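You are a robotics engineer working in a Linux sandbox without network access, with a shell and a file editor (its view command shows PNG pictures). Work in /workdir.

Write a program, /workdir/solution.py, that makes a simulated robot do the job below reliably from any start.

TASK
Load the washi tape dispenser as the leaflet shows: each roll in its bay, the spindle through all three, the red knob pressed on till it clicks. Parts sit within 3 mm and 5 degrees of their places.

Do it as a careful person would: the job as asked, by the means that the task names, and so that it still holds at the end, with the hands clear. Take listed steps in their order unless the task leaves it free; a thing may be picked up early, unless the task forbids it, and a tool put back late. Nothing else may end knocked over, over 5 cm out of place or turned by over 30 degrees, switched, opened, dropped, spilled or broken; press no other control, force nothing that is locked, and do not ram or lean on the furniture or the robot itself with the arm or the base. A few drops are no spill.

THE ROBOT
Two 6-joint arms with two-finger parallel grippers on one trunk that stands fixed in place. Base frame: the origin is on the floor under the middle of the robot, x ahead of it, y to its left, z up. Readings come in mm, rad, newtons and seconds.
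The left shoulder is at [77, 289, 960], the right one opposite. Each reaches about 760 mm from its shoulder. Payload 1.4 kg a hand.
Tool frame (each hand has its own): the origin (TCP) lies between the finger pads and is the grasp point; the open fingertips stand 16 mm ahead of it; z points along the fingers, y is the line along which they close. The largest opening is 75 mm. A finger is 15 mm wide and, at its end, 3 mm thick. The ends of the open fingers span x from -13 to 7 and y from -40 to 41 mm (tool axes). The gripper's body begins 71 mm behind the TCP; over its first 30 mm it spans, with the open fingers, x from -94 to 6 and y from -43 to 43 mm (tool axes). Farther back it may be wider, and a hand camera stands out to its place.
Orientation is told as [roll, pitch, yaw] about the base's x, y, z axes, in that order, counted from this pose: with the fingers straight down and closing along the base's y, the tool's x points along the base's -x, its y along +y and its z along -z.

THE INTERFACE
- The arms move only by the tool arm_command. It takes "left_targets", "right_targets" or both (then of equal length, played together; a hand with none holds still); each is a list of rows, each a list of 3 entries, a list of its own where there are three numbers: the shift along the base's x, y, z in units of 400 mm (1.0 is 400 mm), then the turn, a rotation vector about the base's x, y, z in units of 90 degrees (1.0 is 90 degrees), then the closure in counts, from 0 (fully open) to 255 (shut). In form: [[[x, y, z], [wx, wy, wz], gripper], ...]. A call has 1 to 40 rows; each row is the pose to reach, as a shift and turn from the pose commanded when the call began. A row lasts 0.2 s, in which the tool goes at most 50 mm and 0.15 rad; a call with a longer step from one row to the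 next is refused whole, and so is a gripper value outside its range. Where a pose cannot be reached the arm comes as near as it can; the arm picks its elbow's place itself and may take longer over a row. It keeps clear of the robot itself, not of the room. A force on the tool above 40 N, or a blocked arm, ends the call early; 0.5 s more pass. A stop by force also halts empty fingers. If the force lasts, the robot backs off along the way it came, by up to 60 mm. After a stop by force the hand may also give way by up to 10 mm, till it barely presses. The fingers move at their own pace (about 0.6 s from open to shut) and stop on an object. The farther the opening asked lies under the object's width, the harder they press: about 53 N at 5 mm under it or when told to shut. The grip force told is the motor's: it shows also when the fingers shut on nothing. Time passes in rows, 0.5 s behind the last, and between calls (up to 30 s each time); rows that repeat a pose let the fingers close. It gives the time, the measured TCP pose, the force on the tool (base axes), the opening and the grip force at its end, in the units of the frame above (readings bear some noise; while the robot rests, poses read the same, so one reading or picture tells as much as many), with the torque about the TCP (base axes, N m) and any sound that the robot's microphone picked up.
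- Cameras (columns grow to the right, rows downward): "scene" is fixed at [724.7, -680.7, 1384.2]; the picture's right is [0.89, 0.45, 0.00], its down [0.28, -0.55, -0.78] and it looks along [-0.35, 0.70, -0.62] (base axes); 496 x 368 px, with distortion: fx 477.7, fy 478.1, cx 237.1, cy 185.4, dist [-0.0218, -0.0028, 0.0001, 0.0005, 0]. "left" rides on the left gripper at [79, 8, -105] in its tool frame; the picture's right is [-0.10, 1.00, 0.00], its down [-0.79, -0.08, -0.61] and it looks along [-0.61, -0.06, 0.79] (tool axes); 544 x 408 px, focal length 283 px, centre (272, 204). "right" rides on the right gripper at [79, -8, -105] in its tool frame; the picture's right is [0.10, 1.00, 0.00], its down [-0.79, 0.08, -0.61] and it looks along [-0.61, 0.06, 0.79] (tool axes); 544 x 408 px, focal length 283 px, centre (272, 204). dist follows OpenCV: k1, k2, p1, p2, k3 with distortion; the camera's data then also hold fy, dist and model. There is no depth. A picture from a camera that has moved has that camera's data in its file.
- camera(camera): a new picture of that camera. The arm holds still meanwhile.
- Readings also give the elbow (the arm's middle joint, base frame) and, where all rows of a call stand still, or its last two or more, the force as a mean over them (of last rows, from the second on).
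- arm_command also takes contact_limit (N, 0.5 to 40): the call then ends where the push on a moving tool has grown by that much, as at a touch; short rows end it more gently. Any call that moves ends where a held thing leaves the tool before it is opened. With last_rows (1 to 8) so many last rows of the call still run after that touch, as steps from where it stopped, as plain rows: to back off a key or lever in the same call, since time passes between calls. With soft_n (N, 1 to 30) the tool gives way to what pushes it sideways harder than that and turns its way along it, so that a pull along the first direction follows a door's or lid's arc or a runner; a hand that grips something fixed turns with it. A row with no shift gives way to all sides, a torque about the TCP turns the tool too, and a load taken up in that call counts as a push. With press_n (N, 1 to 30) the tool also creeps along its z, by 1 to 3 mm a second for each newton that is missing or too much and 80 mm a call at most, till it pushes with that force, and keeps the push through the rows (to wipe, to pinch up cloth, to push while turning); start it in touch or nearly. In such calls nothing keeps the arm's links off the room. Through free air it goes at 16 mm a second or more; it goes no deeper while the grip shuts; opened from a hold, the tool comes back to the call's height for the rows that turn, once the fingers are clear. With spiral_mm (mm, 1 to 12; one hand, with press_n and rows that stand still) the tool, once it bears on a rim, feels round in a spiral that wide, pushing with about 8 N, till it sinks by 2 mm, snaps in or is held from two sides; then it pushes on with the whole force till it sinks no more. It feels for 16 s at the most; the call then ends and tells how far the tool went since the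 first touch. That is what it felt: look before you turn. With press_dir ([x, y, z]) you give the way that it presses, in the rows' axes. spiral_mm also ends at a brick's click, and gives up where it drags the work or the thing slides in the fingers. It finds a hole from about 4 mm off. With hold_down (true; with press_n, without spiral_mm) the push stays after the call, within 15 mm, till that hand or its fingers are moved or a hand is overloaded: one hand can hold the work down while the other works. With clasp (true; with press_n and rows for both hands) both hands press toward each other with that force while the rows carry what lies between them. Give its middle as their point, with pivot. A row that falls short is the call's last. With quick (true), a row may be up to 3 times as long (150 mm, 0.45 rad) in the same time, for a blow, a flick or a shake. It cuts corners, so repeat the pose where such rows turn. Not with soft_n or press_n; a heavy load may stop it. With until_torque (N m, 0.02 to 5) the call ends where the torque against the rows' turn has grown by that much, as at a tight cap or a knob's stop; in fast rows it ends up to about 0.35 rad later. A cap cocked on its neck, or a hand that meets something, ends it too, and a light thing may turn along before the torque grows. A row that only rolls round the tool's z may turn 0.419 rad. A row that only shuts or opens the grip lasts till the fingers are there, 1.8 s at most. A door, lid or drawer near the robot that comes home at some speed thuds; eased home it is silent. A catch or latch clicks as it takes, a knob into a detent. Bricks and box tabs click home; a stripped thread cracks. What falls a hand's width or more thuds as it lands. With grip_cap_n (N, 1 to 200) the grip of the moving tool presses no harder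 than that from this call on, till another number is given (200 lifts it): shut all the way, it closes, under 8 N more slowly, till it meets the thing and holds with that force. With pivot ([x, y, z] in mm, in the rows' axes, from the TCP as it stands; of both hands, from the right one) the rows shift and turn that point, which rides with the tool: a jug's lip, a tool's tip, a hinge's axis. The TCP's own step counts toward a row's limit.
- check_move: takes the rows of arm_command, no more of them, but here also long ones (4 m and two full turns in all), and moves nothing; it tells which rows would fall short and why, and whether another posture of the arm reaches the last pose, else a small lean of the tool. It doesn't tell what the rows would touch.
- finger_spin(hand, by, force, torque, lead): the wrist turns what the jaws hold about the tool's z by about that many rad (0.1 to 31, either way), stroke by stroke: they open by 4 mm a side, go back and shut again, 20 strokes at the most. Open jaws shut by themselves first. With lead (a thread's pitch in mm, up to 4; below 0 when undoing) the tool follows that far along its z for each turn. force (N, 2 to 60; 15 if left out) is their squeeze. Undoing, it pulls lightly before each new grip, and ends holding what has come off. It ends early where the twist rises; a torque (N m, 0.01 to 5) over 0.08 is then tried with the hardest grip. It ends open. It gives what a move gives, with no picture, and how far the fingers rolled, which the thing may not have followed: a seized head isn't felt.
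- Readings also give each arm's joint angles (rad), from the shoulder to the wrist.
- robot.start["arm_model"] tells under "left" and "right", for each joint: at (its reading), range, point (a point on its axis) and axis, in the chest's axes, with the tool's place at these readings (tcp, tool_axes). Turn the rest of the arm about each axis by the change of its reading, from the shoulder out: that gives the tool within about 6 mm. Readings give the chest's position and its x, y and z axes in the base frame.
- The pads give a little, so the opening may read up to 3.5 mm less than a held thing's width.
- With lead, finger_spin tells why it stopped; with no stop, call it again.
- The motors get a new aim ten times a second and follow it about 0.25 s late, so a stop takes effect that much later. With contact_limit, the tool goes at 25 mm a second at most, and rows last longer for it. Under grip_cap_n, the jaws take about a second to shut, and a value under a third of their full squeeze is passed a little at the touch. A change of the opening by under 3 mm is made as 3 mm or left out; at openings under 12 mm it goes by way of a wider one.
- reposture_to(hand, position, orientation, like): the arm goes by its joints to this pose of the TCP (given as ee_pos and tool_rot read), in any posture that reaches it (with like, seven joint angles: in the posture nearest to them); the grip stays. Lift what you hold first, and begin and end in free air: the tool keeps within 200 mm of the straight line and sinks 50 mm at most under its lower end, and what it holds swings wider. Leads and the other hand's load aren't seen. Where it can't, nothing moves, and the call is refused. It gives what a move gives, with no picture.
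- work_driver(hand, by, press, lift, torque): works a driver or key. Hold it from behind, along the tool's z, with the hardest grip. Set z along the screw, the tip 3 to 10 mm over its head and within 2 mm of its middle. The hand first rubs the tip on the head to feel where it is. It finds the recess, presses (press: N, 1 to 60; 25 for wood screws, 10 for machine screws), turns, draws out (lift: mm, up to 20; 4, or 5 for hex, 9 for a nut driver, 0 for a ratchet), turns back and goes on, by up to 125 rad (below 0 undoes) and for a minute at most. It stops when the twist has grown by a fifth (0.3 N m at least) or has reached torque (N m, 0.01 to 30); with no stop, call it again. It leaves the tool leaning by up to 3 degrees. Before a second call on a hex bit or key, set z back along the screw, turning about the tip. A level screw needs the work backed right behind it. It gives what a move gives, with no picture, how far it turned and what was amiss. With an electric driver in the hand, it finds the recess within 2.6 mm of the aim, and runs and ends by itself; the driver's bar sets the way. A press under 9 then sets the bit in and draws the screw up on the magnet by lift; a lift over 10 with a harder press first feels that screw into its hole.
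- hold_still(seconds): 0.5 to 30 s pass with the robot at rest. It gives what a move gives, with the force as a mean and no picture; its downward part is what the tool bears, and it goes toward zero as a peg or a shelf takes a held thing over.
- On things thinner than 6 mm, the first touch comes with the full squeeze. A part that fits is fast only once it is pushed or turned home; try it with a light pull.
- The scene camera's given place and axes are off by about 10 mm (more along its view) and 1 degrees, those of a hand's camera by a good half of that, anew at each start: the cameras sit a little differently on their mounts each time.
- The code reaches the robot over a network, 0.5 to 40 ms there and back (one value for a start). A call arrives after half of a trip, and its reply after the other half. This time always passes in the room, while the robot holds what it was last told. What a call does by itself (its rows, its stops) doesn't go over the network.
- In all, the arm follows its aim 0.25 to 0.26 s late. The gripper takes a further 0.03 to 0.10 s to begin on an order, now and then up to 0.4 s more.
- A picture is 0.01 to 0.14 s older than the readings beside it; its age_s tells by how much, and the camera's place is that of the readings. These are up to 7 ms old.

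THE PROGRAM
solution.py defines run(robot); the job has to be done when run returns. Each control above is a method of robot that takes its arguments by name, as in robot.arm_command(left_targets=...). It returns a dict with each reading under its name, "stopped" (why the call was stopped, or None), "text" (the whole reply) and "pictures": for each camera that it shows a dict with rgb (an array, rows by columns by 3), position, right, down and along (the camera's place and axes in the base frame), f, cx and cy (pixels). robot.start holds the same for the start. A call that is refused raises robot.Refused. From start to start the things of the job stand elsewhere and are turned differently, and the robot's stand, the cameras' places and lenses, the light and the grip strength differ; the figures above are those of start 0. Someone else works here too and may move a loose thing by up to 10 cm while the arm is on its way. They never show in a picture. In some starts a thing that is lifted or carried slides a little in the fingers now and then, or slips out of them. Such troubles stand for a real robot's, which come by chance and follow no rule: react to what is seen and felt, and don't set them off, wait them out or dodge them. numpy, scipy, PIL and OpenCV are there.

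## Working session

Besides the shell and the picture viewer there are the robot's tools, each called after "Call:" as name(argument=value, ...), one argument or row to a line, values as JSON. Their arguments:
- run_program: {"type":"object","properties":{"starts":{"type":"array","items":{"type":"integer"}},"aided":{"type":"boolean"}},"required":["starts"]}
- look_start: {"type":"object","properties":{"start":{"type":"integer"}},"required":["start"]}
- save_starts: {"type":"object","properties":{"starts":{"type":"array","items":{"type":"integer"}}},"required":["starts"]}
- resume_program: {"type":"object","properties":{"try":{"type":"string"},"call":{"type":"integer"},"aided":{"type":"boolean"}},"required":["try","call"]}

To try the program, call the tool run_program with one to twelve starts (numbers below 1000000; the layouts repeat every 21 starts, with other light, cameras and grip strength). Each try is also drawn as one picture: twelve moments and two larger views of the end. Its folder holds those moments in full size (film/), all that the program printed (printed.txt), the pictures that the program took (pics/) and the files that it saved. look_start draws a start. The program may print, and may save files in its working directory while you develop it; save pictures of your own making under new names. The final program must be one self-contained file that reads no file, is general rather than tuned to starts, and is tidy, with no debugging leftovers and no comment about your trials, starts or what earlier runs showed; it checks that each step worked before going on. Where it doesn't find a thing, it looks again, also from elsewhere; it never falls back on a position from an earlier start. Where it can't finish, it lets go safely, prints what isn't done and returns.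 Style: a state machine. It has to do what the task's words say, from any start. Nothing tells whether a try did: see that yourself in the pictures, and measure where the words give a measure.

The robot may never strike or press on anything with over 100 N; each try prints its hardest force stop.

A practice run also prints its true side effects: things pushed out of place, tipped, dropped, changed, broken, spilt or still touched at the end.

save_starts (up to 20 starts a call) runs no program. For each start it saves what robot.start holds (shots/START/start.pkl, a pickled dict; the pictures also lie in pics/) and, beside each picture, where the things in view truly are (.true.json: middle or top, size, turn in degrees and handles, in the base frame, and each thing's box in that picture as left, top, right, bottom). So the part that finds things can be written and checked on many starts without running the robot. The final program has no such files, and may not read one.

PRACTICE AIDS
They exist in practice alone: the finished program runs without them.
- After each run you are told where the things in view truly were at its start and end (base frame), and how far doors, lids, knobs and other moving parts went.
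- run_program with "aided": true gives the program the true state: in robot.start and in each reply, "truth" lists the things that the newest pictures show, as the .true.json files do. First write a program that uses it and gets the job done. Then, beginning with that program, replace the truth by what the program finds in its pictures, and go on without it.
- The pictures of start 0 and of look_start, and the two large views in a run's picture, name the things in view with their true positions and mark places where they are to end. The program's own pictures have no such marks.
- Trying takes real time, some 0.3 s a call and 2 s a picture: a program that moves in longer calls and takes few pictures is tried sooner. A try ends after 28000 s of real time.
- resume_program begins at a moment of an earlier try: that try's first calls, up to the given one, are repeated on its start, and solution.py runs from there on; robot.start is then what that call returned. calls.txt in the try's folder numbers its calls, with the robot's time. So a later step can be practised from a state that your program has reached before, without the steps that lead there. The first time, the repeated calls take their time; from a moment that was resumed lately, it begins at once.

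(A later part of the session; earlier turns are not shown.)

```bash
cd /workdir; cat src/f_scene.py src/g_plan.py; cat dev/lib.py dev/p1.py dev/t2.py dev/rec.py dev/show.py dev/v5.py
```

```text
def resting_poses(name):
    """The ways in which a thing can lie on the table, at the origin."""
    def turned(count, M, full=2):
        return list(pose(about(2, np.arange(count) * full * np.pi / count)) @ M)
    if name == "stand":
        return [turned(24, np.eye(4))]
    if name == "spindle":
        middle = shift(-SHAFT_LENGTH / 2, 0, 0)
        lean = pose(about(1, (HEAD_RADIUS - SHAFT_RADIUS) / SHAFT_LENGTH))
        return [turned(36, shift(0, 0, REST_HEIGHT) @ middle), turned(24, middle @ shift(0, 0, HEAD_RADIUS) @ lean)]
    if name == "knob":
        up = shift(0, 0, KNOB_LENGTH / 2)
        return [[up @ FLAT], [up @ inv(FLAT)], turned(12, shift(0, 0, KNOB_RADIUS))]
    return [[shift(0, 0, ROLLS[name][0] / 2) @ FLAT], turned(6, shift(0, 0, ROLL_RADIUS), 1)]


def distance_from(cells):
    return CELL * cv2.distanceTransform(np.uint8(~cells), cv2.DIST_L2, 5).clip(max=250)


def look_up(cells, points):
    i, j = (((points[..., k] - GRID[0, 0, k]) / CELL + 0.5).astype(int).clip(0, cells.shape[k] - 1) for k in (0, 1))
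    return cells[i, j]


class Scene(Estimate):
    """Finds and follows the things in pictures, and maps the leaflet and the free table."""

    SIZES = {"stand": (120, 120), "spindle": (125, 15), "knob": (30, 30), **dict.fromkeys(ROLLS, (50, 50))}
    LEAN = np.tan(20 * DEG)                 # of the leaflet
    SURE = 0.42                             # least score of a fit that is believed

    def __init__(self, arms):
        super().__init__(arms)
        self.leaflet = None                 # direction away from the robot, and the distance of its foot
        self.inland = np.full(GRID.shape[:2], 999.0)        # distance from the edge of the table
        self.open = np.full(GRID.shape[:2], 999.0)          # distance from things that aren't the job's
        self.hands = {}

    def known(self):
        return [t for t in self.things.values() if t.origin is not None]

    def covers(self, view, thing=None):
        """Everything else that may hide a thing in this view."""
        back, out = inv(view.camera()), []
        for arm, q, width in view.postures:
            if round(width) not in self.hands:
                self.hands[round(width)] = hand_solid(round(width))
            margin = 0.3 if thing and thing.parent is arm else 1.2 if arm is view.arm else 2.5
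            out.append((self.hands[round(width)], back @ arm.tool(q), margin))
        return out + [(t.solid, back @ self.pose(t), 0.0) for t in self.known() if t is not thing]

    def set_white(self, views):
        """The table is the least warm of the bright surfaces below the cameras."""
        for arm in self.arms:
            pixels = []
            for v in (v for v in views if v.arm is arm):
                clear = v.from_above(v.clear_of(self.covers(v)), self.table) > 0.99
                near = (np.abs(GRID - [480, 0]) < [180, 250]).all(-1)
                pixels.append(v.from_above(v.image, self.table)[clear & near])
            pixels = np.vstack(pixels)
            pixels = pixels[(pixels.mean(1) > np.percentile(pixels.mean(1), 30)) & (pixels.max(1) < 250)]
            order = np.argsort(pixels[:, 2] / pixels[:, 0])
            arm.white = np.median(pixels[order[int(0.75 * len(order)):int(0.95 * len(order))]], 0)

    def match(self, view, thing, start, expected, spread, others, blurs=(2.5, 1.7, 1.1, 0.8, 0.8)):
        """Fit from this start; the score counts edges, colour and nearness to what is expected."""
        fit = view.fit(thing.solid, start, expected, spread + np.diag([1e-2] * 3 + [1e-6] * 3), others, blurs)
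        if fit is None:
            return 0, None
        patch = view.patch(thing, fit[0], others)
        colours = np.maximum(view.colour(thing.name), 0.5 * view.cache["hsv"][1][..., 0])
        colour = view.sample(colours, patch[None]).mean() if len(patch) > 4 else 0
        mask = view.silhouette(thing.solid, fit[0])
        around = cv2.dilate(mask, np.ones((11, 11))) > cv2.dilate(mask, np.ones((3, 3)))
        outside = view.colour(thing.name)[around].mean()
        return fit[3] - 0.4 * max(0, 0.65 - colour + outside), fit

    def track(self, view, thing, least=0.3):
        """Refine a thing's pose from a view and tell the score, or None if it should be out of sight."""
        self.age(view.arm, view.q)
        others = self.covers(view, thing)
        expected = inv(view.camera()) @ self.pose(thing)
        length = view.outline(thing.solid, expected, others)[3].sum()
        whole = thing.solid.visible(inv(expected)[:3, 3])[:, 13].sum() * view.f[0] / np.linalg.norm(expected[:3, 3])
        if length < max(40, 0.75 * least * whole):
            return None
        expected, J = self.expect(view, thing)
        nudge = self.nudge(thing)
        spread = J @ self.P @ J.T + self.doubt(thing, *nudge)
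        reach = 2.5 * np.sqrt(np.trace(spread[:3, :3]) / 2) * view.f[0] / np.linalg.norm(expected[:3, 3])
        starts = expected, view.slide(thing, expected, others, min(reach, 40))[1]
        score, fit = max((self.match(view, thing, M, expected, spread, others) for M in starts), key=lambda m: m[0])
        if score < self.SURE:
            return score
        for _ in range(4):
            if self.innovation(thing, expected, J, fit)[2] < 20:
                self.update(thing, expected, J, fit)
                return score
            self.loosen(thing, *nudge)
        return 0.0

    def nudge(self, thing):
        """How far a thing may have slid unnoticed, along and about its parent's axes."""
        if thing.parent is None:
            return (3, 3, 0.1), (0.1 * DEG, 0.1 * DEG, 3 * DEG)
        if thing.parent is self.stand:
            return (1.5, 0.7, 0.7), (0, 1.5 * DEG, 1.5 * DEG)
        return (1.5, 0.2, 1.5), (0.5 * DEG, 3 * DEG, 0.5 * DEG)

    def before_leaflet(self, points):
        away, foot = self.leaflet
        return (foot + self.LEAN * (points[..., 2] - self.table) - points[..., :2] @ away) / np.hypot(1, self.LEAN)

    def candidates(self, view, thing):
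        """Spots on the table where a patch of the thing's colour and size is seen."""
        clear = view.clear_of(self.covers(view, thing))
        patch, table = (view.from_above(view.colour(n) * clear, self.table + 20) for n in (thing.name, "table"))
        length, width = np.array(self.SIZES[thing.name]) / CELL
        size, n = (length + width) / 2, int(length)
        cells, response = np.moveaxis(np.mgrid[-n:n + 1, -n:n + 1], 0, -1), 0
        for c, s in circle(1, 24)[:1 if length == width else 12]:
            u, v = cells @ [c, s] / length, cells @ [-s, c] / width
            core = (u * u + v * v < 0.3) if length == width else (np.abs(u) < 0.5) & (np.abs(v) < 0.5)
            rim = (cv2.dilate(np.uint8(core), np.ones((9, 9))) > 0) & ~core
            response = np.maximum(response, cv2.filter2D(patch, -1, core / core.sum() - 1.3 * rim / rim.sum()))
        response = response * (cv2.GaussianBlur(table, (0, 0), 0.3 * size + 3) / 0.25).clip(max=1) * (self.inland > -10)
        peaks = (response == cv2.dilate(response, np.ones((int(size),) * 2))) & (response > 0.08)
        return [(r, view, spot) for r, spot in zip(response[peaks], GRID[peaks])]

    def guesses(self, thing, view, spot):
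        """Fits of the thing, in each way that it can lie, at a spot of one view."""
        self.age(view.arm, view.q)
        others, back = self.covers(view, thing), inv(view.camera())
        reach = (0.2 * self.SIZES[thing.name][0] + 8) * view.f[0] / np.linalg.norm(apply(back, [[*spot, self.table]]))
        for poses in resting_poses(thing.name):
            slid = [(*view.slide(thing, back @ G, others, reach), G) for G in shift(*spot, self.table) @ poses]
            for _, start, guess in sorted(slid, key=lambda s: -s[0])[:1 + len(poses) // 8]:
                self.lay(thing, guess, 20, 12 * DEG)
                expected, J = self.expect(view, thing)
                score, fit = self.match(view, thing, start, expected, J @ self.P @ J.T, others, (4, 3, 2, 1.3, 0.8, 0.8))
                if score > self.SURE:
                    seen, k = view.camera() @ fit[0], int(abs(guess[2, 0]) > 0.5)
                    yaw = np.arctan2(*seen[1::-1, k]) - np.arctan2(*guess[1::-1, k])
                    yield score, pose(about(2, yaw) @ guess[:3, :3], [*seen[:2, 3], guess[2, 3]]), view, fit

    def find(self, thing, views, tries=5):
        """Search these views for a thing that may lie anywhere on the table."""
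        spots = sorted((c for v in views for c in self.candidates(v, thing)), key=lambda c: -c[0])
        guesses = sorted((g for _, view, spot in spots[:tries] for g in self.guesses(thing, view, spot)),
                         key=lambda g: -g[0])
        thing.origin = None
        before, judged = self.save(), []
        for score, M, view, fit in guesses:
            if len(judged) > 4 or score < guesses[0][0] - 0.2:
                break
            if not any(np.abs((M - N)[:3, [0, 3]] / [0.2, 8]).max() < 1 for _, N, _ in judged):
                self.lay(thing, M, 20, 12 * DEG)
                self.age(view.arm, view.q)
                self.update(thing, *self.expect(view, thing), fit)
                scores = [score] + [s for v in views if v is not view for s in [self.track(v, thing, 0.6)] if s is not None]
                judged.append(((np.sum(scores) + 0.2) / (len(scores) + 0.5), M, self.save()))
                self.restore(before)
        score, _, state = max(judged, key=lambda j: j[0], default=(0, 0, 0))
        #D print(thing.name,[(round(s,2),M[:3,3].round(),M[:3,0].round(1)) for s,M,_ in judged])
        if score > (0.57 if thing.name == "knob" else 0.45):
            self.restore(state)
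        return thing.origin is not None

    def find_leaflet(self, views):
        """The leaning plane behind the stand on which the print agrees between the two cameras."""
        prints = []
        for v in views:
            clear, light = v.clear_of(self.covers(v)), np.log(v.image.mean(2) + 20)
            fine, coarse = (cv2.GaussianBlur(light * clear, (0, 0), s) / (cv2.GaussianBlur(clear, (0, 0), s) + 1e-3)
                            for s in (2, 9))
            prints.append((fine - coarse).clip(-0.25, 0.25) * clear)
        middle = self.pose(self.stand)[:2, 3]
        along, height = np.mgrid[-260:261:10, 20:280:10].reshape(2, -1)

        def best(angles, distances):
            scores = []
            for a in angles:
                away = distances[:, None] + height * self.LEAN
                flat = np.stack(np.broadcast_arrays(away, along, self.table + height), -1)
                points = apply(pose(about(2, a), [*middle, 0]), flat)
                left, right = (sum(v.at(p, points) for v, p in zip(views, prints) if v.arm is arm) for arm in self.arms)
                scores.append((left * right).sum(1))
            i, j = np.unravel_index(np.argmax(scores), np.shape(scores))
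            return angles[i], distances[j]
        angle, distance = best(np.arange(-80, 81, 4) * DEG, np.arange(30, 340, 8))
        angle, distance = best(angle + np.arange(-4, 5) * DEG, distance + np.arange(-10, 11, 2))
        away = np.array([np.cos(angle), np.sin(angle)])
        self.leaflet = away, middle @ away + distance

    def map_table(self, views):
        """The table is the plain grey area round the stand; what else stands on it is clutter."""
        grey = seen = 0
        for v in views:
            clear = v.clear_of(self.covers(v))
            soft = cv2.GaussianBlur(np.log(v.image.mean(2) + 20), (0, 0), 1)
            plain = np.hypot(cv2.Sobel(soft, -1, 1, 0), cv2.Sobel(soft, -1, 0, 1)) < 0.4
            grey = grey + v.from_above(v.colour("table") * plain * clear, self.table)
            seen = seen + v.from_above(clear, self.table)
        before = GRID @ self.leaflet[0] < self.leaflet[1]
        free = cv2.morphologyEx(np.uint8((grey > 0.45 * seen + 0.2) & before), cv2.MORPH_OPEN, np.ones((3, 3)))
        count, labels = cv2.connectedComponents(free)
        near = np.linalg.norm(GRID - self.pose(self.stand)[:2, 3], axis=2) < 250
        sizes = np.bincount(labels[near & (free > 0)], minlength=count)
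        cells = cv2.findNonZero(np.uint8(sizes[labels] > 0.15 * sizes.max()))
        top = cv2.fillConvexPoly(np.zeros_like(free), cv2.convexHull(cells), 1)
        self.inland = distance_from(top == 0) - distance_from(top > 0)
        ground = np.dstack([GRID, np.full(GRID.shape[:2], self.table + 20)])
        ours = np.min([t.solid.distance(apply(inv(self.pose(t)), ground)) for t in self.known()], 0) < 32
        clutter = (self.inland > 12) & (grey < 0.4 * seen) & (seen > 0.5) & ~ours
        self.open = distance_from(cv2.morphologyEx(np.uint8(clutter), cv2.MORPH_OPEN, np.ones((3, 3))) > 0)


# ---------------------------------------------------------------- planning

HALF_TURN = pose(about(2, np.pi))
LENGTHS = {"knob": KNOB_LENGTH, "spindle": HEAD_LENGTH, **{name: ROLLS[name][0] for name in ROLLS}}
WIDTHS = {"stand": OUTER - INNER, "knob": 2 * KNOB_RADIUS, "spindle": 2 * HEAD_RADIUS,
          **dict.fromkeys(ROLLS, 2 * ROLL_RADIUS)}          # between the pads
OPENING = 15.0                              # more than that, as the fingers come and go
HOVER = shift(0, 0, 45)
TRAVEL = SHAFT_LENGTH + PIN_LENGTH + 8      # of the spindle, from before the stand to its place
FAIR, GOOD = 0.6, 1.2                       # ease of a pose; see Planner.ease


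def seats(name):
    """Where a part belongs, in the stand's frame."""
    if name == "spindle":
        return [shift(OUTER + HEAD_LENGTH / 2, *AXIS) @ HALF_TURN]
    if name == "knob":
        return [shift(OUTER - SHAFT_LENGTH - KNOB_LENGTH / 2, *AXIS)]
    return [shift(ROLLS[name][1], *AXIS) @ turn for turn in (np.eye(4), HALF_TURN)]


def grip(name, azimuth, tilt):
    """The tool's pose in a part's frame: the pads lie on its diameter and stay behind its leading face."""
    R, middle = hand_turn(azimuth * DEG, tilt * DEG), np.array([0, 0, 8.0])
    pad = (np.array([[-6, 0, 15], [7, 0, 16], [7, 0, -8], [-25, 0, -8]]) - middle) @ R.T
    lead = pad[:2 if name in ROLLS else 4, 0].max()
    return pose(R, [LENGTHS[name] / 2 - (1.5 if name == "spindle" else 3) - lead, 0, 0] - R @ middle)


def loading_grips(name):
    """The grips by which a part can be put into the stand."""
    ways = {"spindle": [(180, -12), (180, 0), (180, -25), (0, 42), (0, 52)], "knob": [(0, 58), (0, 63), (0, 42)]}
    return [grip(name, *way) for way in ways.get(name, [(0, 58), (0, 63), (0, 45), (0, 30)])]


def shifting_grips(name):
    """The grips by which a thing can be moved about on the table."""
    if name == "stand":
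        return [shift(k * (INNER + OUTER) / 2, 5, 50) @ pose(hand_turn(side * np.pi / 2, tilt * DEG)) @ shift(0, 0, -6)
                for k in (-1, 1) for side in (-1, 1) for tilt in (0, 15, 30, 45)]
    return [grip(name, 0, tilt) for tilt in (90, 105, 120, 128, 75, 60)]


def spins(name, step=10, most=180):
    """Turns of a part about its axis, which change nothing."""
    return pose(about(0, [0.0] if name == "stand" else np.arange(-most, most + (most < 180), step) * DEG))


def hand_spheres(width):
    """Centres, radii and the clearance wanted of spheres that stand for the hand."""
    rows, half = [], width / 2
    table = np.array([[*front, *back, thick] for front, back, thick in FINGER])
    for level in (0, 0.3, 0.65, 1, 1.6, 2.2, 2.7, 3.2):
        fx, fz, bx, bz, thick = (np.interp(level, range(len(table)), column) for column in table.T)
        rows += [(fx + t * (bx - fx), k * (half + y), fz + t * (bz - fz), 0, 2 + level)
                 for t in np.linspace(0, 1, 2 + int(level + 0.7)) for k in (-1, 1) for y in (0, thick)]
    rows += [(x, y, -67, 6, 7) for x in (1, -29, -59, -89) for y in np.linspace(-half - 29, half + 29, 6)]
    rows += [(x, y, -86, 15, 8) for x in (-8, -44, -80) for y in (-29, 0, 29)]
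    rows += [(-44, 0, z, 35, 10) for z in (-120, -150)] + [(79, 0, -105, 18, 7), (55, 0, -120, 12, 7), (25, 0, -125, 12, 7)]
    return np.array(rows, float)


@dataclass
class Move:
    """A way to take a thing and bring it somewhere."""
    ease: float
    arm: Arm
    grip: np.ndarray                        # the tool in the thing's frame as it is taken
    end: np.ndarray                         # the thing's pose as it is let go, spun as the tool will hold it
    flip: np.ndarray = None


class Planner(Scene):
    """Judges poses of the arms and chooses grips, places and routes."""

    def __init__(self, arms):
        super().__init__(arms)
        self.rest = None                    # pose of the spindle's rest
        self.rest_solid = Solid().block((-36, 36), (-17, 17), (0, REST_HEIGHT + 1), 0)

    def spheres(self, arm, q, width, load=None):
        """Centres of the spheres of an arm at these joint angles, their radii and the clearance wanted."""
        rows = hand_spheres(width)
        if load is not None:
            thing, place = load
            points = apply(place, thing.solid.faces[::len(thing.solid.faces) // 60 + 1, :3])
            rows = np.vstack([rows, np.c_[points, np.tile([0, 4], (len(points), 1))]])
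        elbow, end, wrist, M = arm.links(q + arm.error[:6])
        limb = [wrist, end] + [end + (elbow - end) * t for t in (0.25, 0.5, 0.75, 1)]
        centres = np.concatenate([apply(M, rows[:, :3]), np.stack(limb, -2)], -2)
        return apply(arm.frames(arm.error)[0], centres), np.r_[rows[:, 3], [42] * 6], np.r_[rows[:, 4], [12] * 6]

    def distance(self, points, poses):
        """From the points to the room and to the things, which `poses` may leave out or put elsewhere."""
        height = points[..., 2] - self.table
        out = np.minimum(height, np.maximum(points[..., 0] - 125, points[..., 2] - 1000))
        if self.leaflet:
            out = np.minimum(out, self.before_leaflet(points) - 10)
            out = np.minimum(out, np.maximum(look_up(self.open, points) - 6, height - 62))
        bodies = [(t.solid, poses[t] if t in poses else self.pose(t), 0 if t is self.stand else 1.5) for t in self.known()]
        for solid, M, margin in bodies + [(self.rest_solid, self.rest, 1)]:
            if M is not None:
                low = height < M[2, 3] - self.table + 140
                out[low] = np.minimum(out[low], solid.distance(apply(inv(M), points[low])) - margin)
        return out

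    def ease_at(self, arm, q, width, poses, load=None, beside=None):
        """How well an arm keeps from its limits and from obstacles: 0 is touching, 1 is the
        clearance wanted, and more than 2 isn't told. `beside` holds the other arm's joints."""
        ease = (arm.room(q) / 0.12).clip(max=2)
        chosen = ease > 0
        if chosen.any():
            centres, radii, wanted = self.spheres(arm, q[chosen], width, load)
            free = (self.distance(centres, poses) - radii) / wanted
            free[:, wanted < 3] += 0.4
            if beside is not None:
                other = next(a for a in self.arms if a is not arm)
                theirs, sizes, _ = self.spheres(other, beside, other.width)
                theirs, sizes = theirs[sizes > 0], sizes[sizes > 0]
                apart = (cdist(centres[:, ::3].reshape(-1, 3), theirs) - sizes).min(1).reshape(len(centres), -1)
                free[:, ::3] = np.minimum(free[:, ::3], (apart - radii[::3] - 10) / 15)
            ease[chosen] = np.minimum(ease[chosen], free.min(1))
        return ease

    def ease(self, arm, tools, width, poses, also=(HOVER,)):
        """The same for tool poses, each together with the poses that these shifts of it give."""
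        q = arm.joints(tools.reshape(-1, 4, 4))
        reach = np.min([arm.room(arm.joints(M @ tools.reshape(-1, 4, 4))) for M in (np.eye(4), *also)], 0)
        ease = reach / 0.12
        chosen = ease > 0
        ease[chosen] = np.minimum(ease[chosen], self.ease_at(arm, q[chosen], width, poses))
        return (ease + 0.15 * reach.clip(0, 0.7)).reshape(tools.shape[:-2])

    def taking(self, arm, thing, G, M=None, poses=None):
        """Best ease, and the tool's pose in the thing's frame, of taking a thing at M by this grip."""
        M = self.pose(thing) if M is None else M
        grips = spins(thing.name) @ G
        if thing.name in ROLLS:
            grips = np.concatenate([grips, HALF_TURN @ grips])
        ease = self.ease(arm, M[..., None, :, :] @ grips, WIDTHS[thing.name] + OPENING, {**(poses or {}), thing: None})
        return ease.max(-1), grips[ease.argmax(-1)]

    def loading(self, arm, thing, G, stand, poses):
        """Best ease of loading a part by this grip, and the part's pose in the stand's frame for it."""
        name = thing.name
        ends = np.concatenate([seat @ spins(name, *((6, 6) if name in ROLLS else (10, 60))) for seat in seats(name)])
        width, poses = WIDTHS[name] + 8, {**poses, thing: None, self.stand: None}
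        if name in ROLLS:
            stages = [shift(0, 0, 3) @ ends]
        else:
            stages = [ends @ shift(-back, 0, 0) for back in ((0, TRAVEL / 2, TRAVEL) if name == "spindle" else (0, 30))]
        tools = stand[..., None, :, :] @ (np.array(stages) @ G)[:, None]
        ease = self.ease(arm, tools, width, poses).min(0)
        rows = hand_spheres(width)
        own = (self.stand.solid.distance(apply(stages[0] @ G, rows[:, :3])) - rows[:, 3]) / rows[:, 4]
        spin = np.arccos(np.abs(ends[:, 2, 2]).clip(max=1))
        ease = np.minimum(ease, 1.2 + 1.5 * own.min(1)) - (1.5 if name in ROLLS else 0.2) * spin
        return ease.max(-1).reshape(stand.shape[:-2]), ends[ease.argmax(-1)].reshape(stand.shape)
import os,glob,sys,time,pickle
for _f in sorted(glob.glob('/workdir/src/*.py')): exec(compile(open(_f).read().replace('#D ','' if os.environ.get('D') else '#'),_f,'exec'))
from show import rec,pics,grid,zoom,log
np.set_printoptions(precision=1,suppress=True,linewidth=200)
SURV=[f'007_start{i}' for i in range(12)]+[f'008_start{i}' for i in range(33,42)]
def dots(im,uv,col=(0,255,0),k=1,r=10):
    for p in uv: cv2.circle(im,tuple((((p+.5)*k-.5)*16).astype(int).tolist()),r,col,-1,cv2.LINE_AA,4)
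NAMES={'dispenser stand':'stand','teal washi roll':'teal','pink washi roll':'pink','yellow washi roll':'yellow','spindle':'spindle','red end knob':'knob','dispenser leaflet':'leaflet','spindle rest':'rest'}
def truth(replies):
    d={}
    for r in replies:
        if not isinstance(r,dict): continue
        t=r.get('truth') or []
        if isinstance(t,dict): t=t.get('things',[])
        for x in t:
            n=NAMES.get(x['name'])
            if n:
                M=pose(about(2,x['yaw']*DEG),x['centre'])
                d[n]=M@shift(0,0,-32) if n=='stand' else M@shift(65-HEAD_LENGTH/2,0,0)@pose(about(2,np.pi)) if n=='spindle' else M if n in('leaflet','rest') else pose(FLAT[:3,:3],[*x['centre'][:2],740+x['size'][2]/2])
    return d
def overlay(v,items,k=1,others=()):
    im=cv2.resize(v.image.astype(np.uint8),None,fx=k,fy=k,interpolation=cv2.INTER_CUBIC)
    for j,(s,M) in enumerate(items):
        p,uv,n,l=v.outline(s,M,[*others,*[(a,b,0) for i,(a,b) in enumerate(items) if i!=j]]);dots(im,uv,[(0,255,0),(255,0,255),(0,0,255),(0,0,255),(0,0,255),(0,255,255)][j%6],k,6 if k==1 else 10)
    return im
def load_survey(run):
    R=rec(run);st=R[0][2];arms={h:Arm(st,h) for h in HANDS};V=[]
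    for n,k,r in R[1:]:
        if n=='camera': V.append(View(r['pictures'][k['camera']],arms[k['camera']],arms.values()))
        else:
            for a in arms.values(): a.read(r)
    return arms,V,truth([r for n,k,r in R])
LOG=[]
from lib import *
K={**pickle.load(open('v5_0.pkl','rb')),**pickle.load(open('v5_1.pkl','rb'))}
for run in SURV:
    E,V,tr=K[run];T=E.things;S=E.pose(E.stand);sp=E.pose(T['spindle']);E.rest=pose(about(2,heading(sp)),[*apply(sp,[[50.5,0,0]])[0,:2],E.table]);t0=time.time()
    loose={T[n]:None for n in T if n not in('stand','spindle')};s=''
    for n in ['teal','pink','yellow','spindle','knob']:
        s+=f' | {n[:2]}'
        for a in E.arms:
            r=[(float(E.taking(a,T[n],G)[0]),float(E.loading(a,T[n],G,S,loose)[0])) for G in loading_grips(n)[:5 if n=='spindle' else 2]]
            i=np.argmax([min(x)+.01*sum(x) for x in r]);s+=' %4.1f/%4.1f'%tuple(np.clip(r[i],-.9,9))+(str(i) if n=='spindle' else '')
    print(run[9:].rjust(2),s,round(time.time()-t0,1))
def survey_poses(arm):
    s=arm.side
    return [pose(hand_turn(-s*az*DEG,t*DEG),[x,s*y,z]) for az,t,x,y,z in[(8,0,300,130,1010),(8,24,350,140,1030),(8,46,340,150,1050)]]
def run(robot):
    b=Body(robot)
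    for k in range(3):
        b.send({a:a.aims([a.q+(a.joints(survey_poses(a)[k])-a.q)*t for t in np.arange(1,9)/8]) for a in b.arms.values()})
        b.send({a:[a.q+a.slack.mean(0)] for a in b.arms.values()})
        for h in HANDS: robot.camera(camera=h)


class _Rec:
    def __init__(s,robot):
        import pickle
        s._r=robot;s.start=robot.start;s.Refused=robot.Refused;s._f=open('rec.pkl','wb');s._p=pickle;s._put('start',{},robot.start)
    def _put(s,n,k,r): s._p.dump((n,k,r),s._f);s._f.flush()
    def __getattr__(s,n):
        def call(**k):
            try: r=getattr(s._r,n)(**k)
            except s.Refused as e: s._put(n,k,('refused',str(e)));raise
            s._put(n,k,r);return r
        return call
_run=run
def run(robot): _run(_Rec(robot))
import pickle,sys,numpy as np,cv2
from PIL import Image
def grid(ims,n,path='/workdir/v/a.png'):
    ims=list(ims)
    while len(ims)%n: ims.append(np.zeros_like(ims[0]))
    Image.fromarray(np.vstack([np.hstack(ims[i:i+n]) for i in range(0,len(ims),n)])).save(path)
def log(run):
    import glob
    return pickle.load(open(glob.glob(f'/workdir/runs/{run}*/log.pkl' if 'start' not in run else f'/workdir/runs/{run}/log.pkl')[0],'rb'))
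def zoom(im,x0,y0,w,h,k=4,g=0.6,ticks=True):
    c=(255*(im[y0:y0+h,x0:x0+w]/255.)**g).astype(np.uint8)
    z=cv2.resize(c,None,fx=k,fy=k,interpolation=cv2.INTER_CUBIC)
    if ticks:
        for x in range((x0+19)//20*20,x0+w,20):
            X=int((x-x0+.5)*k);cv2.line(z,(X,0),(X,8),(0,255,255),1);cv2.putText(z,str(x),(X-12,20),0,.4,(0,255,255),1)
        for y in range((y0+19)//20*20,y0+h,20):
            Y=int((y-y0+.5)*k);cv2.line(z,(0,Y),(8,Y),(0,255,255),1);cv2.putText(z,str(y),(10,Y+4),0,.4,(0,255,255),1)
    return z
def rec(run):
    out=[]
    with open(f'/workdir/runs/{run}/rec.pkl','rb') as f:
        while True:
            try: out.append(pickle.load(f))
            except EOFError: return out
def pics(run):
    return [(k['camera'],r['pictures'][k['camera']]) for n,k,r in rec(run) if n=='camera']
from lib import *
k=int(sys.argv[1]);keep={}
for run in SURV[k::2]:
    arms,V,tr=load_survey(run);t0=time.process_time()
    for a in arms.values(): locate_camera(a,[v for v in V if v.arm is a])
    E=Planner(arms.values());E.set_white(V);s=''
    for n in ['stand','teal','pink','yellow','spindle','knob']:
        t=E.things[n];ok=E.find(t,V)
        r='ok' if ok else 'LOST'
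        if n=='stand': E.find_leaflet(V);E.map_table(V)
        s+='' if ok else ' LOST '+n
    E.map_table(V);e={n:untwist(inv(tr[n])@E.pose(t)) for n,t in E.things.items() if t.origin is not None}
    L=tr.get('leaflet');ls=''
    if L is not None: foot=apply(L,[[-210,-82,-140],[210,-82,-140]]);ls=E.before_leaflet(foot)
    print(run,s,'err',np.array([np.linalg.norm(x[:3]) for x in e.values()]),np.array([e['stand'][5],e.get('spindle',[0]*6)[5]])/DEG,ls,round(time.process_time()-t0,1))
    for v in V: v.cache={}
    keep[run]=(E,V,tr)
pickle.dump(keep,open(f'v5_{k}.pkl','wb'))
```

View /workdir/start0/pics/000_scene.png

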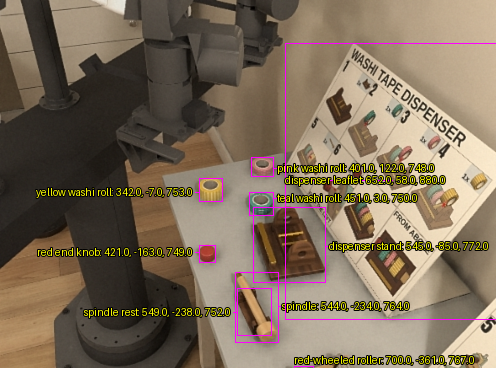

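```bash
cd /workdir/dev; export OMP_NUM_THREADS=1 OPENBLAS_NUM_THREADS=1; cat lay.py v6.py; sed -i "s/        s+=f' | {n\[:2\]}'/        s+=f' | {n[:2]}'\n        if T[n].origin is None: continue/" p1.py; python p1.py; ls ../runs; cat ../runs/007_start0/printed.txt | head -30
```

```text
import json,glob,numpy as np,cv2
def things(s):
    d={}
    for f in sorted(glob.glob(f'/workdir/shots/{s}/pics/*.true.json')):
        for t in json.load(open(f))['things']: d[t['name']]=t
    return d
if __name__=='__main__':
  ims=[]
  for s in range(21):
    d=things(s);im=np.full((330,400,3),255,np.uint8)
    f=lambda p:(int(200-p[1]*.42),int(345-(p[0]-50)*.42))
    for y in(-300,300): cv2.circle(im,f((60,y)),int(490*.42),(200,200,200))
    for n,t in d.items():
        c=np.array(t['centre'][:2]);a=np.radians(t['yaw']);R=np.array([[np.cos(a),-np.sin(a)],[np.sin(a),np.cos(a)]]);sx,sy,sz=t['size']
        if t['tilt']==90: sx=sz
        col={'teal washi roll':(0,160,160),'pink washi roll':(255,100,180),'yellow washi roll':(220,190,0),'red end knob':(255,0,0),'dispenser stand':(100,50,0),'spindle':(200,150,90)}.get(n,(120,120,120))
        if 'washi' in n or 'knob' in n: cv2.circle(im,f(c),int(sx*.21),col,-1)
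        else: cv2.polylines(im,[np.array([f(c+R@[i*sx/2,j*sy/2]) for i,j in[(1,1),(1,-1),(-1,-1),(-1,1)]])],True,col,1)
        if n=='dispenser stand': cv2.line(im,f(c),f(c+R@[0,-60]),col,2)
    cv2.putText(im,str(s),(5,20),0,.7,(0,0,0),2);ims.append(im)
    print(s,{n.split()[0] if 'disp' not in n and 'rest' not in n else n.split()[-1]:(int(t['centre'][0]),int(t['centre'][1]),int(t['yaw'])) for n,t in d.items()})
  from show import grid
  grid(ims,5)
from lib import *
K={**pickle.load(open('v5_0.pkl','rb')),**pickle.load(open('v5_1.pkl','rb'))};ims=[]
for run in SURV:
    E,V,tr=K[run];a=w=0
    for v in V:
        c=v.clear_of(E.covers(v)[:2]);a=a+v.from_above(v.image*c[...,None],E.table);w=w+v.from_above(c,E.table)
    im=(a/(w[...,None]+1e-3)).astype(np.uint8);im[np.abs(E.inland)<5]=[0,255,0];im[E.open<1]=[255,0,255]
    ims.append(cv2.resize(im[::-1,::-1],None,fx=1.5,fy=1.5))
grid(ims,5)
 0  | te  0.8/ 1.4  1.9/ 1.1 | pi  0.8/ 1.4  1.4/ 1.9 | ye  1.9/ 2.1  1.9/ 2.0 | sp -0.9/-0.91  2.1/-0.21 | kn -0.2/ 1.7  2.0/ 1.3 0.1
 1  | te  2.0/ 2.1  1.8/ 2.0 | pi  1.5/ 1.4  1.5/ 1.3 | ye  1.7/ 2.1  1.9/ 1.3 | sp -0.9/-0.91  2.1/ 0.21 | kn -0.9/ 2.1  0.4/ 2.0 0.1
 2  | te  1.9/ 2.1  1.5/-0.9 | pi  1.9/ 2.1  0.3/-0.9 | ye  1.9/ 2.1  0.7/-0.9 | sp -0.9/-0.91  2.1/ 0.61 | kn -0.9/ 2.1 -0.9/-0.9 0.1
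 3  | te  1.9/ 1.3  0.6/-0.9 | pi  1.9/ 2.1 -0.9/-0.9 | ye | sp -0.9/-0.91 -0.2/-0.93 | kn  1.4/ 1.0 -0.2/-0.9 0.1
 4  | te  2.0/ 2.1  1.1/-0.9 | pi  2.0/ 2.1  0.8/-0.9 | ye  1.6/ 2.1  1.1/-0.9 | sp -0.9/-0.91  2.1/-0.91 | kn  1.9/ 2.1  0.1/-0.9 0.1
 5  | te  0.8/ 1.4  1.9/ 1.3 | pi  2.0/ 2.1  0.8/ 1.2 | ye  2.0/ 2.1  1.6/ 1.9 | sp -0.9/-0.91  2.1/ 2.00 | kn  1.3/-0.9  1.2/-0.9 0.1
 6  | te  0.7/ 1.4  1.9/ 1.4 | pi  1.9/ 1.3  2.0/ 2.1 | ye  1.4/ 1.2  2.0/ 2.1 | sp -0.9/-0.91  2.1/-0.91 | kn  2.0/ 1.7  2.0/ 2.1 0.1
 7  | te  0.3/ 1.4 -0.9/-0.9 | pi  1.2/ 1.4 -0.9/-0.9 | ye  2.0/ 2.1  1.1/-0.9 | sp -0.9/-0.91  2.1/ 1.90 | kn  1.9/-0.9  2.0/-0.9 0.1
 8  | te  1.9/ 1.4  1.2/-0.9 | pi -0.9/ 2.1 -0.5/-0.9 | ye  1.9/ 2.1  1.0/-0.9 | sp -0.9/-0.91  2.1/ 1.91 | kn  2.0/ 2.1  1.3/-0.9 0.1
 9  | te  2.0/ 2.0  1.9/ 2.1 | pi  2.0/ 2.0 -0.9/ 2.0 | ye  2.0/ 2.0  1.4/ 1.3 | sp -0.9/-0.91 -0.1/ 0.92 | kn  2.0/ 2.0 -0.9/-0.9 0.1
10  | te  1.9/ 2.1 -0.9/ 2.1 | pi  1.9/ 2.1  1.5/ 2.1 | ye  0.6/ 1.4 -0.9/ 1.4 | sp  2.1/-0.91 -0.9/-0.91 | kn  2.0/ 2.1 -0.9/ 2.1 0.1
11  | te  2.0/ 2.1  2.0/ 2.0 | pi  1.5/ 1.4  0.2/ 1.3 | ye  1.7/ 1.4  0.7/ 1.3 | sp -0.9/-0.91  2.1/-0.91 | kn  2.0/ 2.1  1.0/ 1.7 0.1
33  | te  1.9/ 1.4  1.5/ 2.0 | pi  2.0/ 2.1  1.9/ 2.0 | ye  1.5/ 2.1  1.5/ 2.0 | sp -0.9/-0.91  2.1/-0.81 | kn -0.9/ 2.1 -0.9/ 2.0 0.1
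34  | te  0.8/ 1.0 -0.5/ 1.3 | pi  2.0/-0.7  0.6/-0.6 | ye  2.0/-0.9  0.3/-0.9 | sp -0.9/-0.91  2.1/-0.91 | kn  2.0/ 2.0 -0.5/ 2.1 0.1
35  | te  1.9/ 1.4 -0.9/ 2.1 | pi  1.9/ 2.1 -0.9/ 2.1 | ye -0.9/ 2.1  0.0/ 1.4 | sp -0.9/-0.91 -0.9/ 2.14 | kn  1.7/-0.9  1.9/-0.9 0.1
36  | te  0.8/ 1.4 -0.2/-0.9 | pi  2.0/ 2.1  0.3/-0.9 | ye  2.0/ 2.1  1.8/-0.9 | sp -0.9/-0.91  2.1/ 1.91 | kn  2.0/-0.9  1.0/-0.9 0.1
37  | te  1.9/ 2.1  0.1/-0.9 | pi  2.0/ 2.1  0.5/-0.9 | ye  2.0/ 2.1  1.9/-0.9 | sp -0.9/-0.91  0.7/ 1.91 | kn -0.9/ 2.1  0.2/-0.9 0.1
38  | te -0.9/ 2.1  0.2/ 1.3 | pi  1.9/ 2.1 -0.9/ 1.3 | ye  1.9/ 1.3  1.9/ 1.9 | sp -0.5/-0.91  2.1/ 2.00 | kn  2.0/ 2.1  0.8/-0.9 0.1
39  | te  2.0/ 2.1  1.3/-0.9 | pi  1.7/ 2.1  0.0/-0.9 | ye  1.9/ 2.1  1.9/-0.9 | sp -0.9/-0.91  2.1/-0.91 | kn  2.0/ 2.1  1.4/ 1.1 0.1
40  | te  1.9/ 1.4  0.1/-0.9 | pi  2.0/ 2.1  0.6/-0.9 | ye  2.0/ 2.1  0.8/-0.9 | sp -0.9/-0.91  2.1/-0.90 | kn  0.8/ 1.4 -0.9/-0.2 0.1
41  | te  0.8/ 1.4  0.7/-0.9 | pi  2.0/ 2.1  0.2/-0.9 | ye  2.0/ 2.1  1.9/-0.9 | sp -0.9/-0.91  2.1/-0.91 | kn -0.9/ 1.4 -0.3/ 0.9 0.1
003_start0
004_start0
005_start1
005_start18
005_start4
006_start16
007_start0
007_start1
007_start10
007_start11
007_start2
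007_start3
007_start4
007_start5
007_start6
007_start7
007_start8
007_start9
008_start33
008_start34
008_start35
008_start36
008_start37
008_start38
008_start39
008_start40
008_start41
```

```bash
cd /workdir/dev; export OMP_NUM_THREADS=1 OPENBLAS_NUM_THREADS=1; python lay.py
```

```text
0 {'stand': (545, -85, -52), 'teal': (451, 3, -26), 'pink': (401, 122, 96), 'yellow': (342, -7, 59), 'spindle': (544, -234, -43), 'red': (421, -163, 37), 'rest': (549, -238, -43), 'leaflet': (652, 58, -45), 'red-wheeled': (700, -361, 105)}
1 {'stand': (508, -29, -38), 'teal': (352, 34, -59), 'pink': (379, 129, 174), 'yellow': (381, -64, -102), 'spindle': (464, -190, -52), 'red': (607, -107, -175), 'leaflet': (637, 71, -43), 'rest': (468, -194, -52)}
2 {'stand': (510, 124, -51), 'teal': (275, 114, 42), 'pink': (432, 57, 37), 'yellow': (363, 145, -105), 'spindle': (532, -48, -47), 'red': (644, 26, 21), 'rest': (680, -154, -45), 'leaflet': (617, 235, -45), 'red-wheeled': (665, -185, 105), 'plain': (703, -132, 87)}
3 {'stand': (587, 23, -61), 'teal': (354, 124, -56), 'pink': (433, 219, -170), 'yellow': (374, 30, -135), 'spindle': (517, -75, -56), 'red': (448, 3, -129), 'leaflet': (652, 200, -45), 'rest': (521, -80, -56)}
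4 {'stand': (557, -25, -58), 'teal': (346, 5, 155), 'pink': (302, 69, 50), 'yellow': (466, 107, -58), 'spindle': (532, -171, -49), 'red': (452, -65, -117), 'rest': (716, -260, -45), 'leaflet': (659, 119, -45), 'red-wheeled': (701, -291, 105), 'plain': (738, -238, 87)}
5 {'stand': (561, -11, 140), 'teal': (423, 81, -91), 'pink': (303, 52, 150), 'yellow': (378, 16, 126), 'spindle': (540, -171, -59), 'red': (461, -99, 152), 'rest': (543, -176, -59), 'leaflet': (652, 129, -45)}
6 {'stand': (571, -173, -19), 'teal': (490, -43, -15), 'pink': (408, 6, -126), 'yellow': (388, -149, 53), 'spindle': (528, -306, -40), 'red': (314, -76, -144), 'rest': (533, -310, -40), 'leaflet': (652, -12, -45)}
7 {'stand': (589, 91, 146), 'teal': (513, 188, 46), 'pink': (457, 263, -12), 'yellow': (388, 139, -23), 'spindle': (494, 43, -40), 'red': (475, -19, 15), 'rest': (499, 39, -40), 'leaflet': (667, 262, -45)}
8 {'stand': (510, 46, -55), 'teal': (434, 163, 47), 'pink': (605, -83, 3), 'yellow': (317, 46, 117), 'spindle': (501, -140, -54), 'red': (394, 26, -73), 'rest': (505, -145, -54), 'leaflet': (652, 129, -45)}
9 {'stand': (547, -28, -91), 'teal': (436, -11, 14), 'pink': (503, 162, -18), 'yellow': (416, 134, 61), 'spindle': (487, -186, -103), 'red': (504, 241, -169), 'rest': (472, -340, -90), 'red-wheeled': (440, -351, 60), 'plain': (504, -340, 42), 'leaflet': (708, -37, -90)}
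10 {'stand': (580, -94, -3), 'teal': (541, 181, 115), 'pink': (450, 139, 71), 'yellow': (602, 85, 165), 'spindle': (459, 24, -110), 'red': (534, 248, 24), 'red-wheeled': (490, -301, 60), 'rest': (522, -290, -90), 'plain': (554, -290, 42), 'bearing': (467, -460, -90)}
11 {'stand': (579, -40, -34), 'teal': (360, 65, 101), 'pink': (454, 144, 141), 'yellow': (485, 73, 117), 'spindle': (477, -96, -32), 'red': (326, 126, -33), 'rest': (482, -99, -32), 'leaflet': (637, 147, -45)}
12 {'stand': (551, -64, -41), 'teal': (432, 33, -152), 'pink': (348, 3, -148), 'yellow': (417, -94, -63), 'spindle': (519, -220, -59), 'red': (695, -166, -80), 'rest': (522, -225, -59), 'leaflet': (652, 58, -45)}
13 {'stand': (547, 68, 41), 'teal': (429, 178, -144), 'pink': (276, 226, 136), 'yellow': (330, 75, -165), 'spindle': (452, -5, -41), 'red': (339, 251, 152), 'rest': (456, -9, -41), 'leaflet': (617, 235, -45)}
14 {'stand': (539, 63, -171), 'teal': (542, 164, 1), 'pink': (560, 234, 108), 'yellow': (596, -43, 19), 'spindle': (533, -133, -87), 'red': (475, -46, 129), 'rest': (522, -290, -90), 'red-wheeled': (490, -301, 60), 'plain': (554, -290, 42), 'bearing': (467, -460, -90), 'leaflet': (736, 62, -88)}
15 {'stand': (535, 62, 134), 'teal': (409, 194, -11), 'pink': (274, 212, 89), 'yellow': (334, 157, 56), 'spindle': (457, -14, -57), 'red': (375, 77, 159), 'rest': (680, -154, -45), 'leaflet': (649, 167, -47), 'red-wheeled': (665, -184, 105), 'plain': (703, -132, 87)}
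16 {'stand': (508, 17, -53), 'teal': (445, 131, -125), 'pink': (386, 177, -131), 'yellow': (280, 9, 57), 'spindle': (574, -175, -47), 'red': (629, -130, 56), 'leaflet': (625, 139, -47)}
17 {'stand': (567, -43, -87), 'teal': (566, -228, 133), 'pink': (566, 125, 86), 'yellow': (460, 42, -44), 'spindle': (451, -77, -76), 'red': (469, 116, -176), 'red-wheeled': (490, -401, 60), 'bearing': (467, -620, -90), 'rest': (453, -83, -76), 'plain': (554, -390, 42), 'feed': (497, -750, -90)}
18 {'stand': (554, -10, -44), 'teal': (384, 41, -157), 'pink': (403, 155, -46), 'yellow': (431, -56, 168), 'spindle': (535, -142, -66), 'red': (356, 112, -22), 'rest': (538, -148, -66), 'leaflet': (652, 129, -45)}
19 {'stand': (572, 46, -49), 'teal': (414, 177, 179), 'pink': (337, 96, -144), 'yellow': (419, 47, 70), 'spindle': (490, -83, -41), 'red': (497, 149, 178), 'rest': (494, -87, -41), 'leaflet': (677, 159, -46)}
20 {'stand': (553, 0, -43), 'teal': (435, 80, -53), 'pink': (366, 159, 11), 'yellow': (404, -17, -66), 'spindle': (517, -154, -36), 'red': (579, -121, 0), 'leaflet': (689, 95, -44), 'rest': (522, -158, -36)}
```

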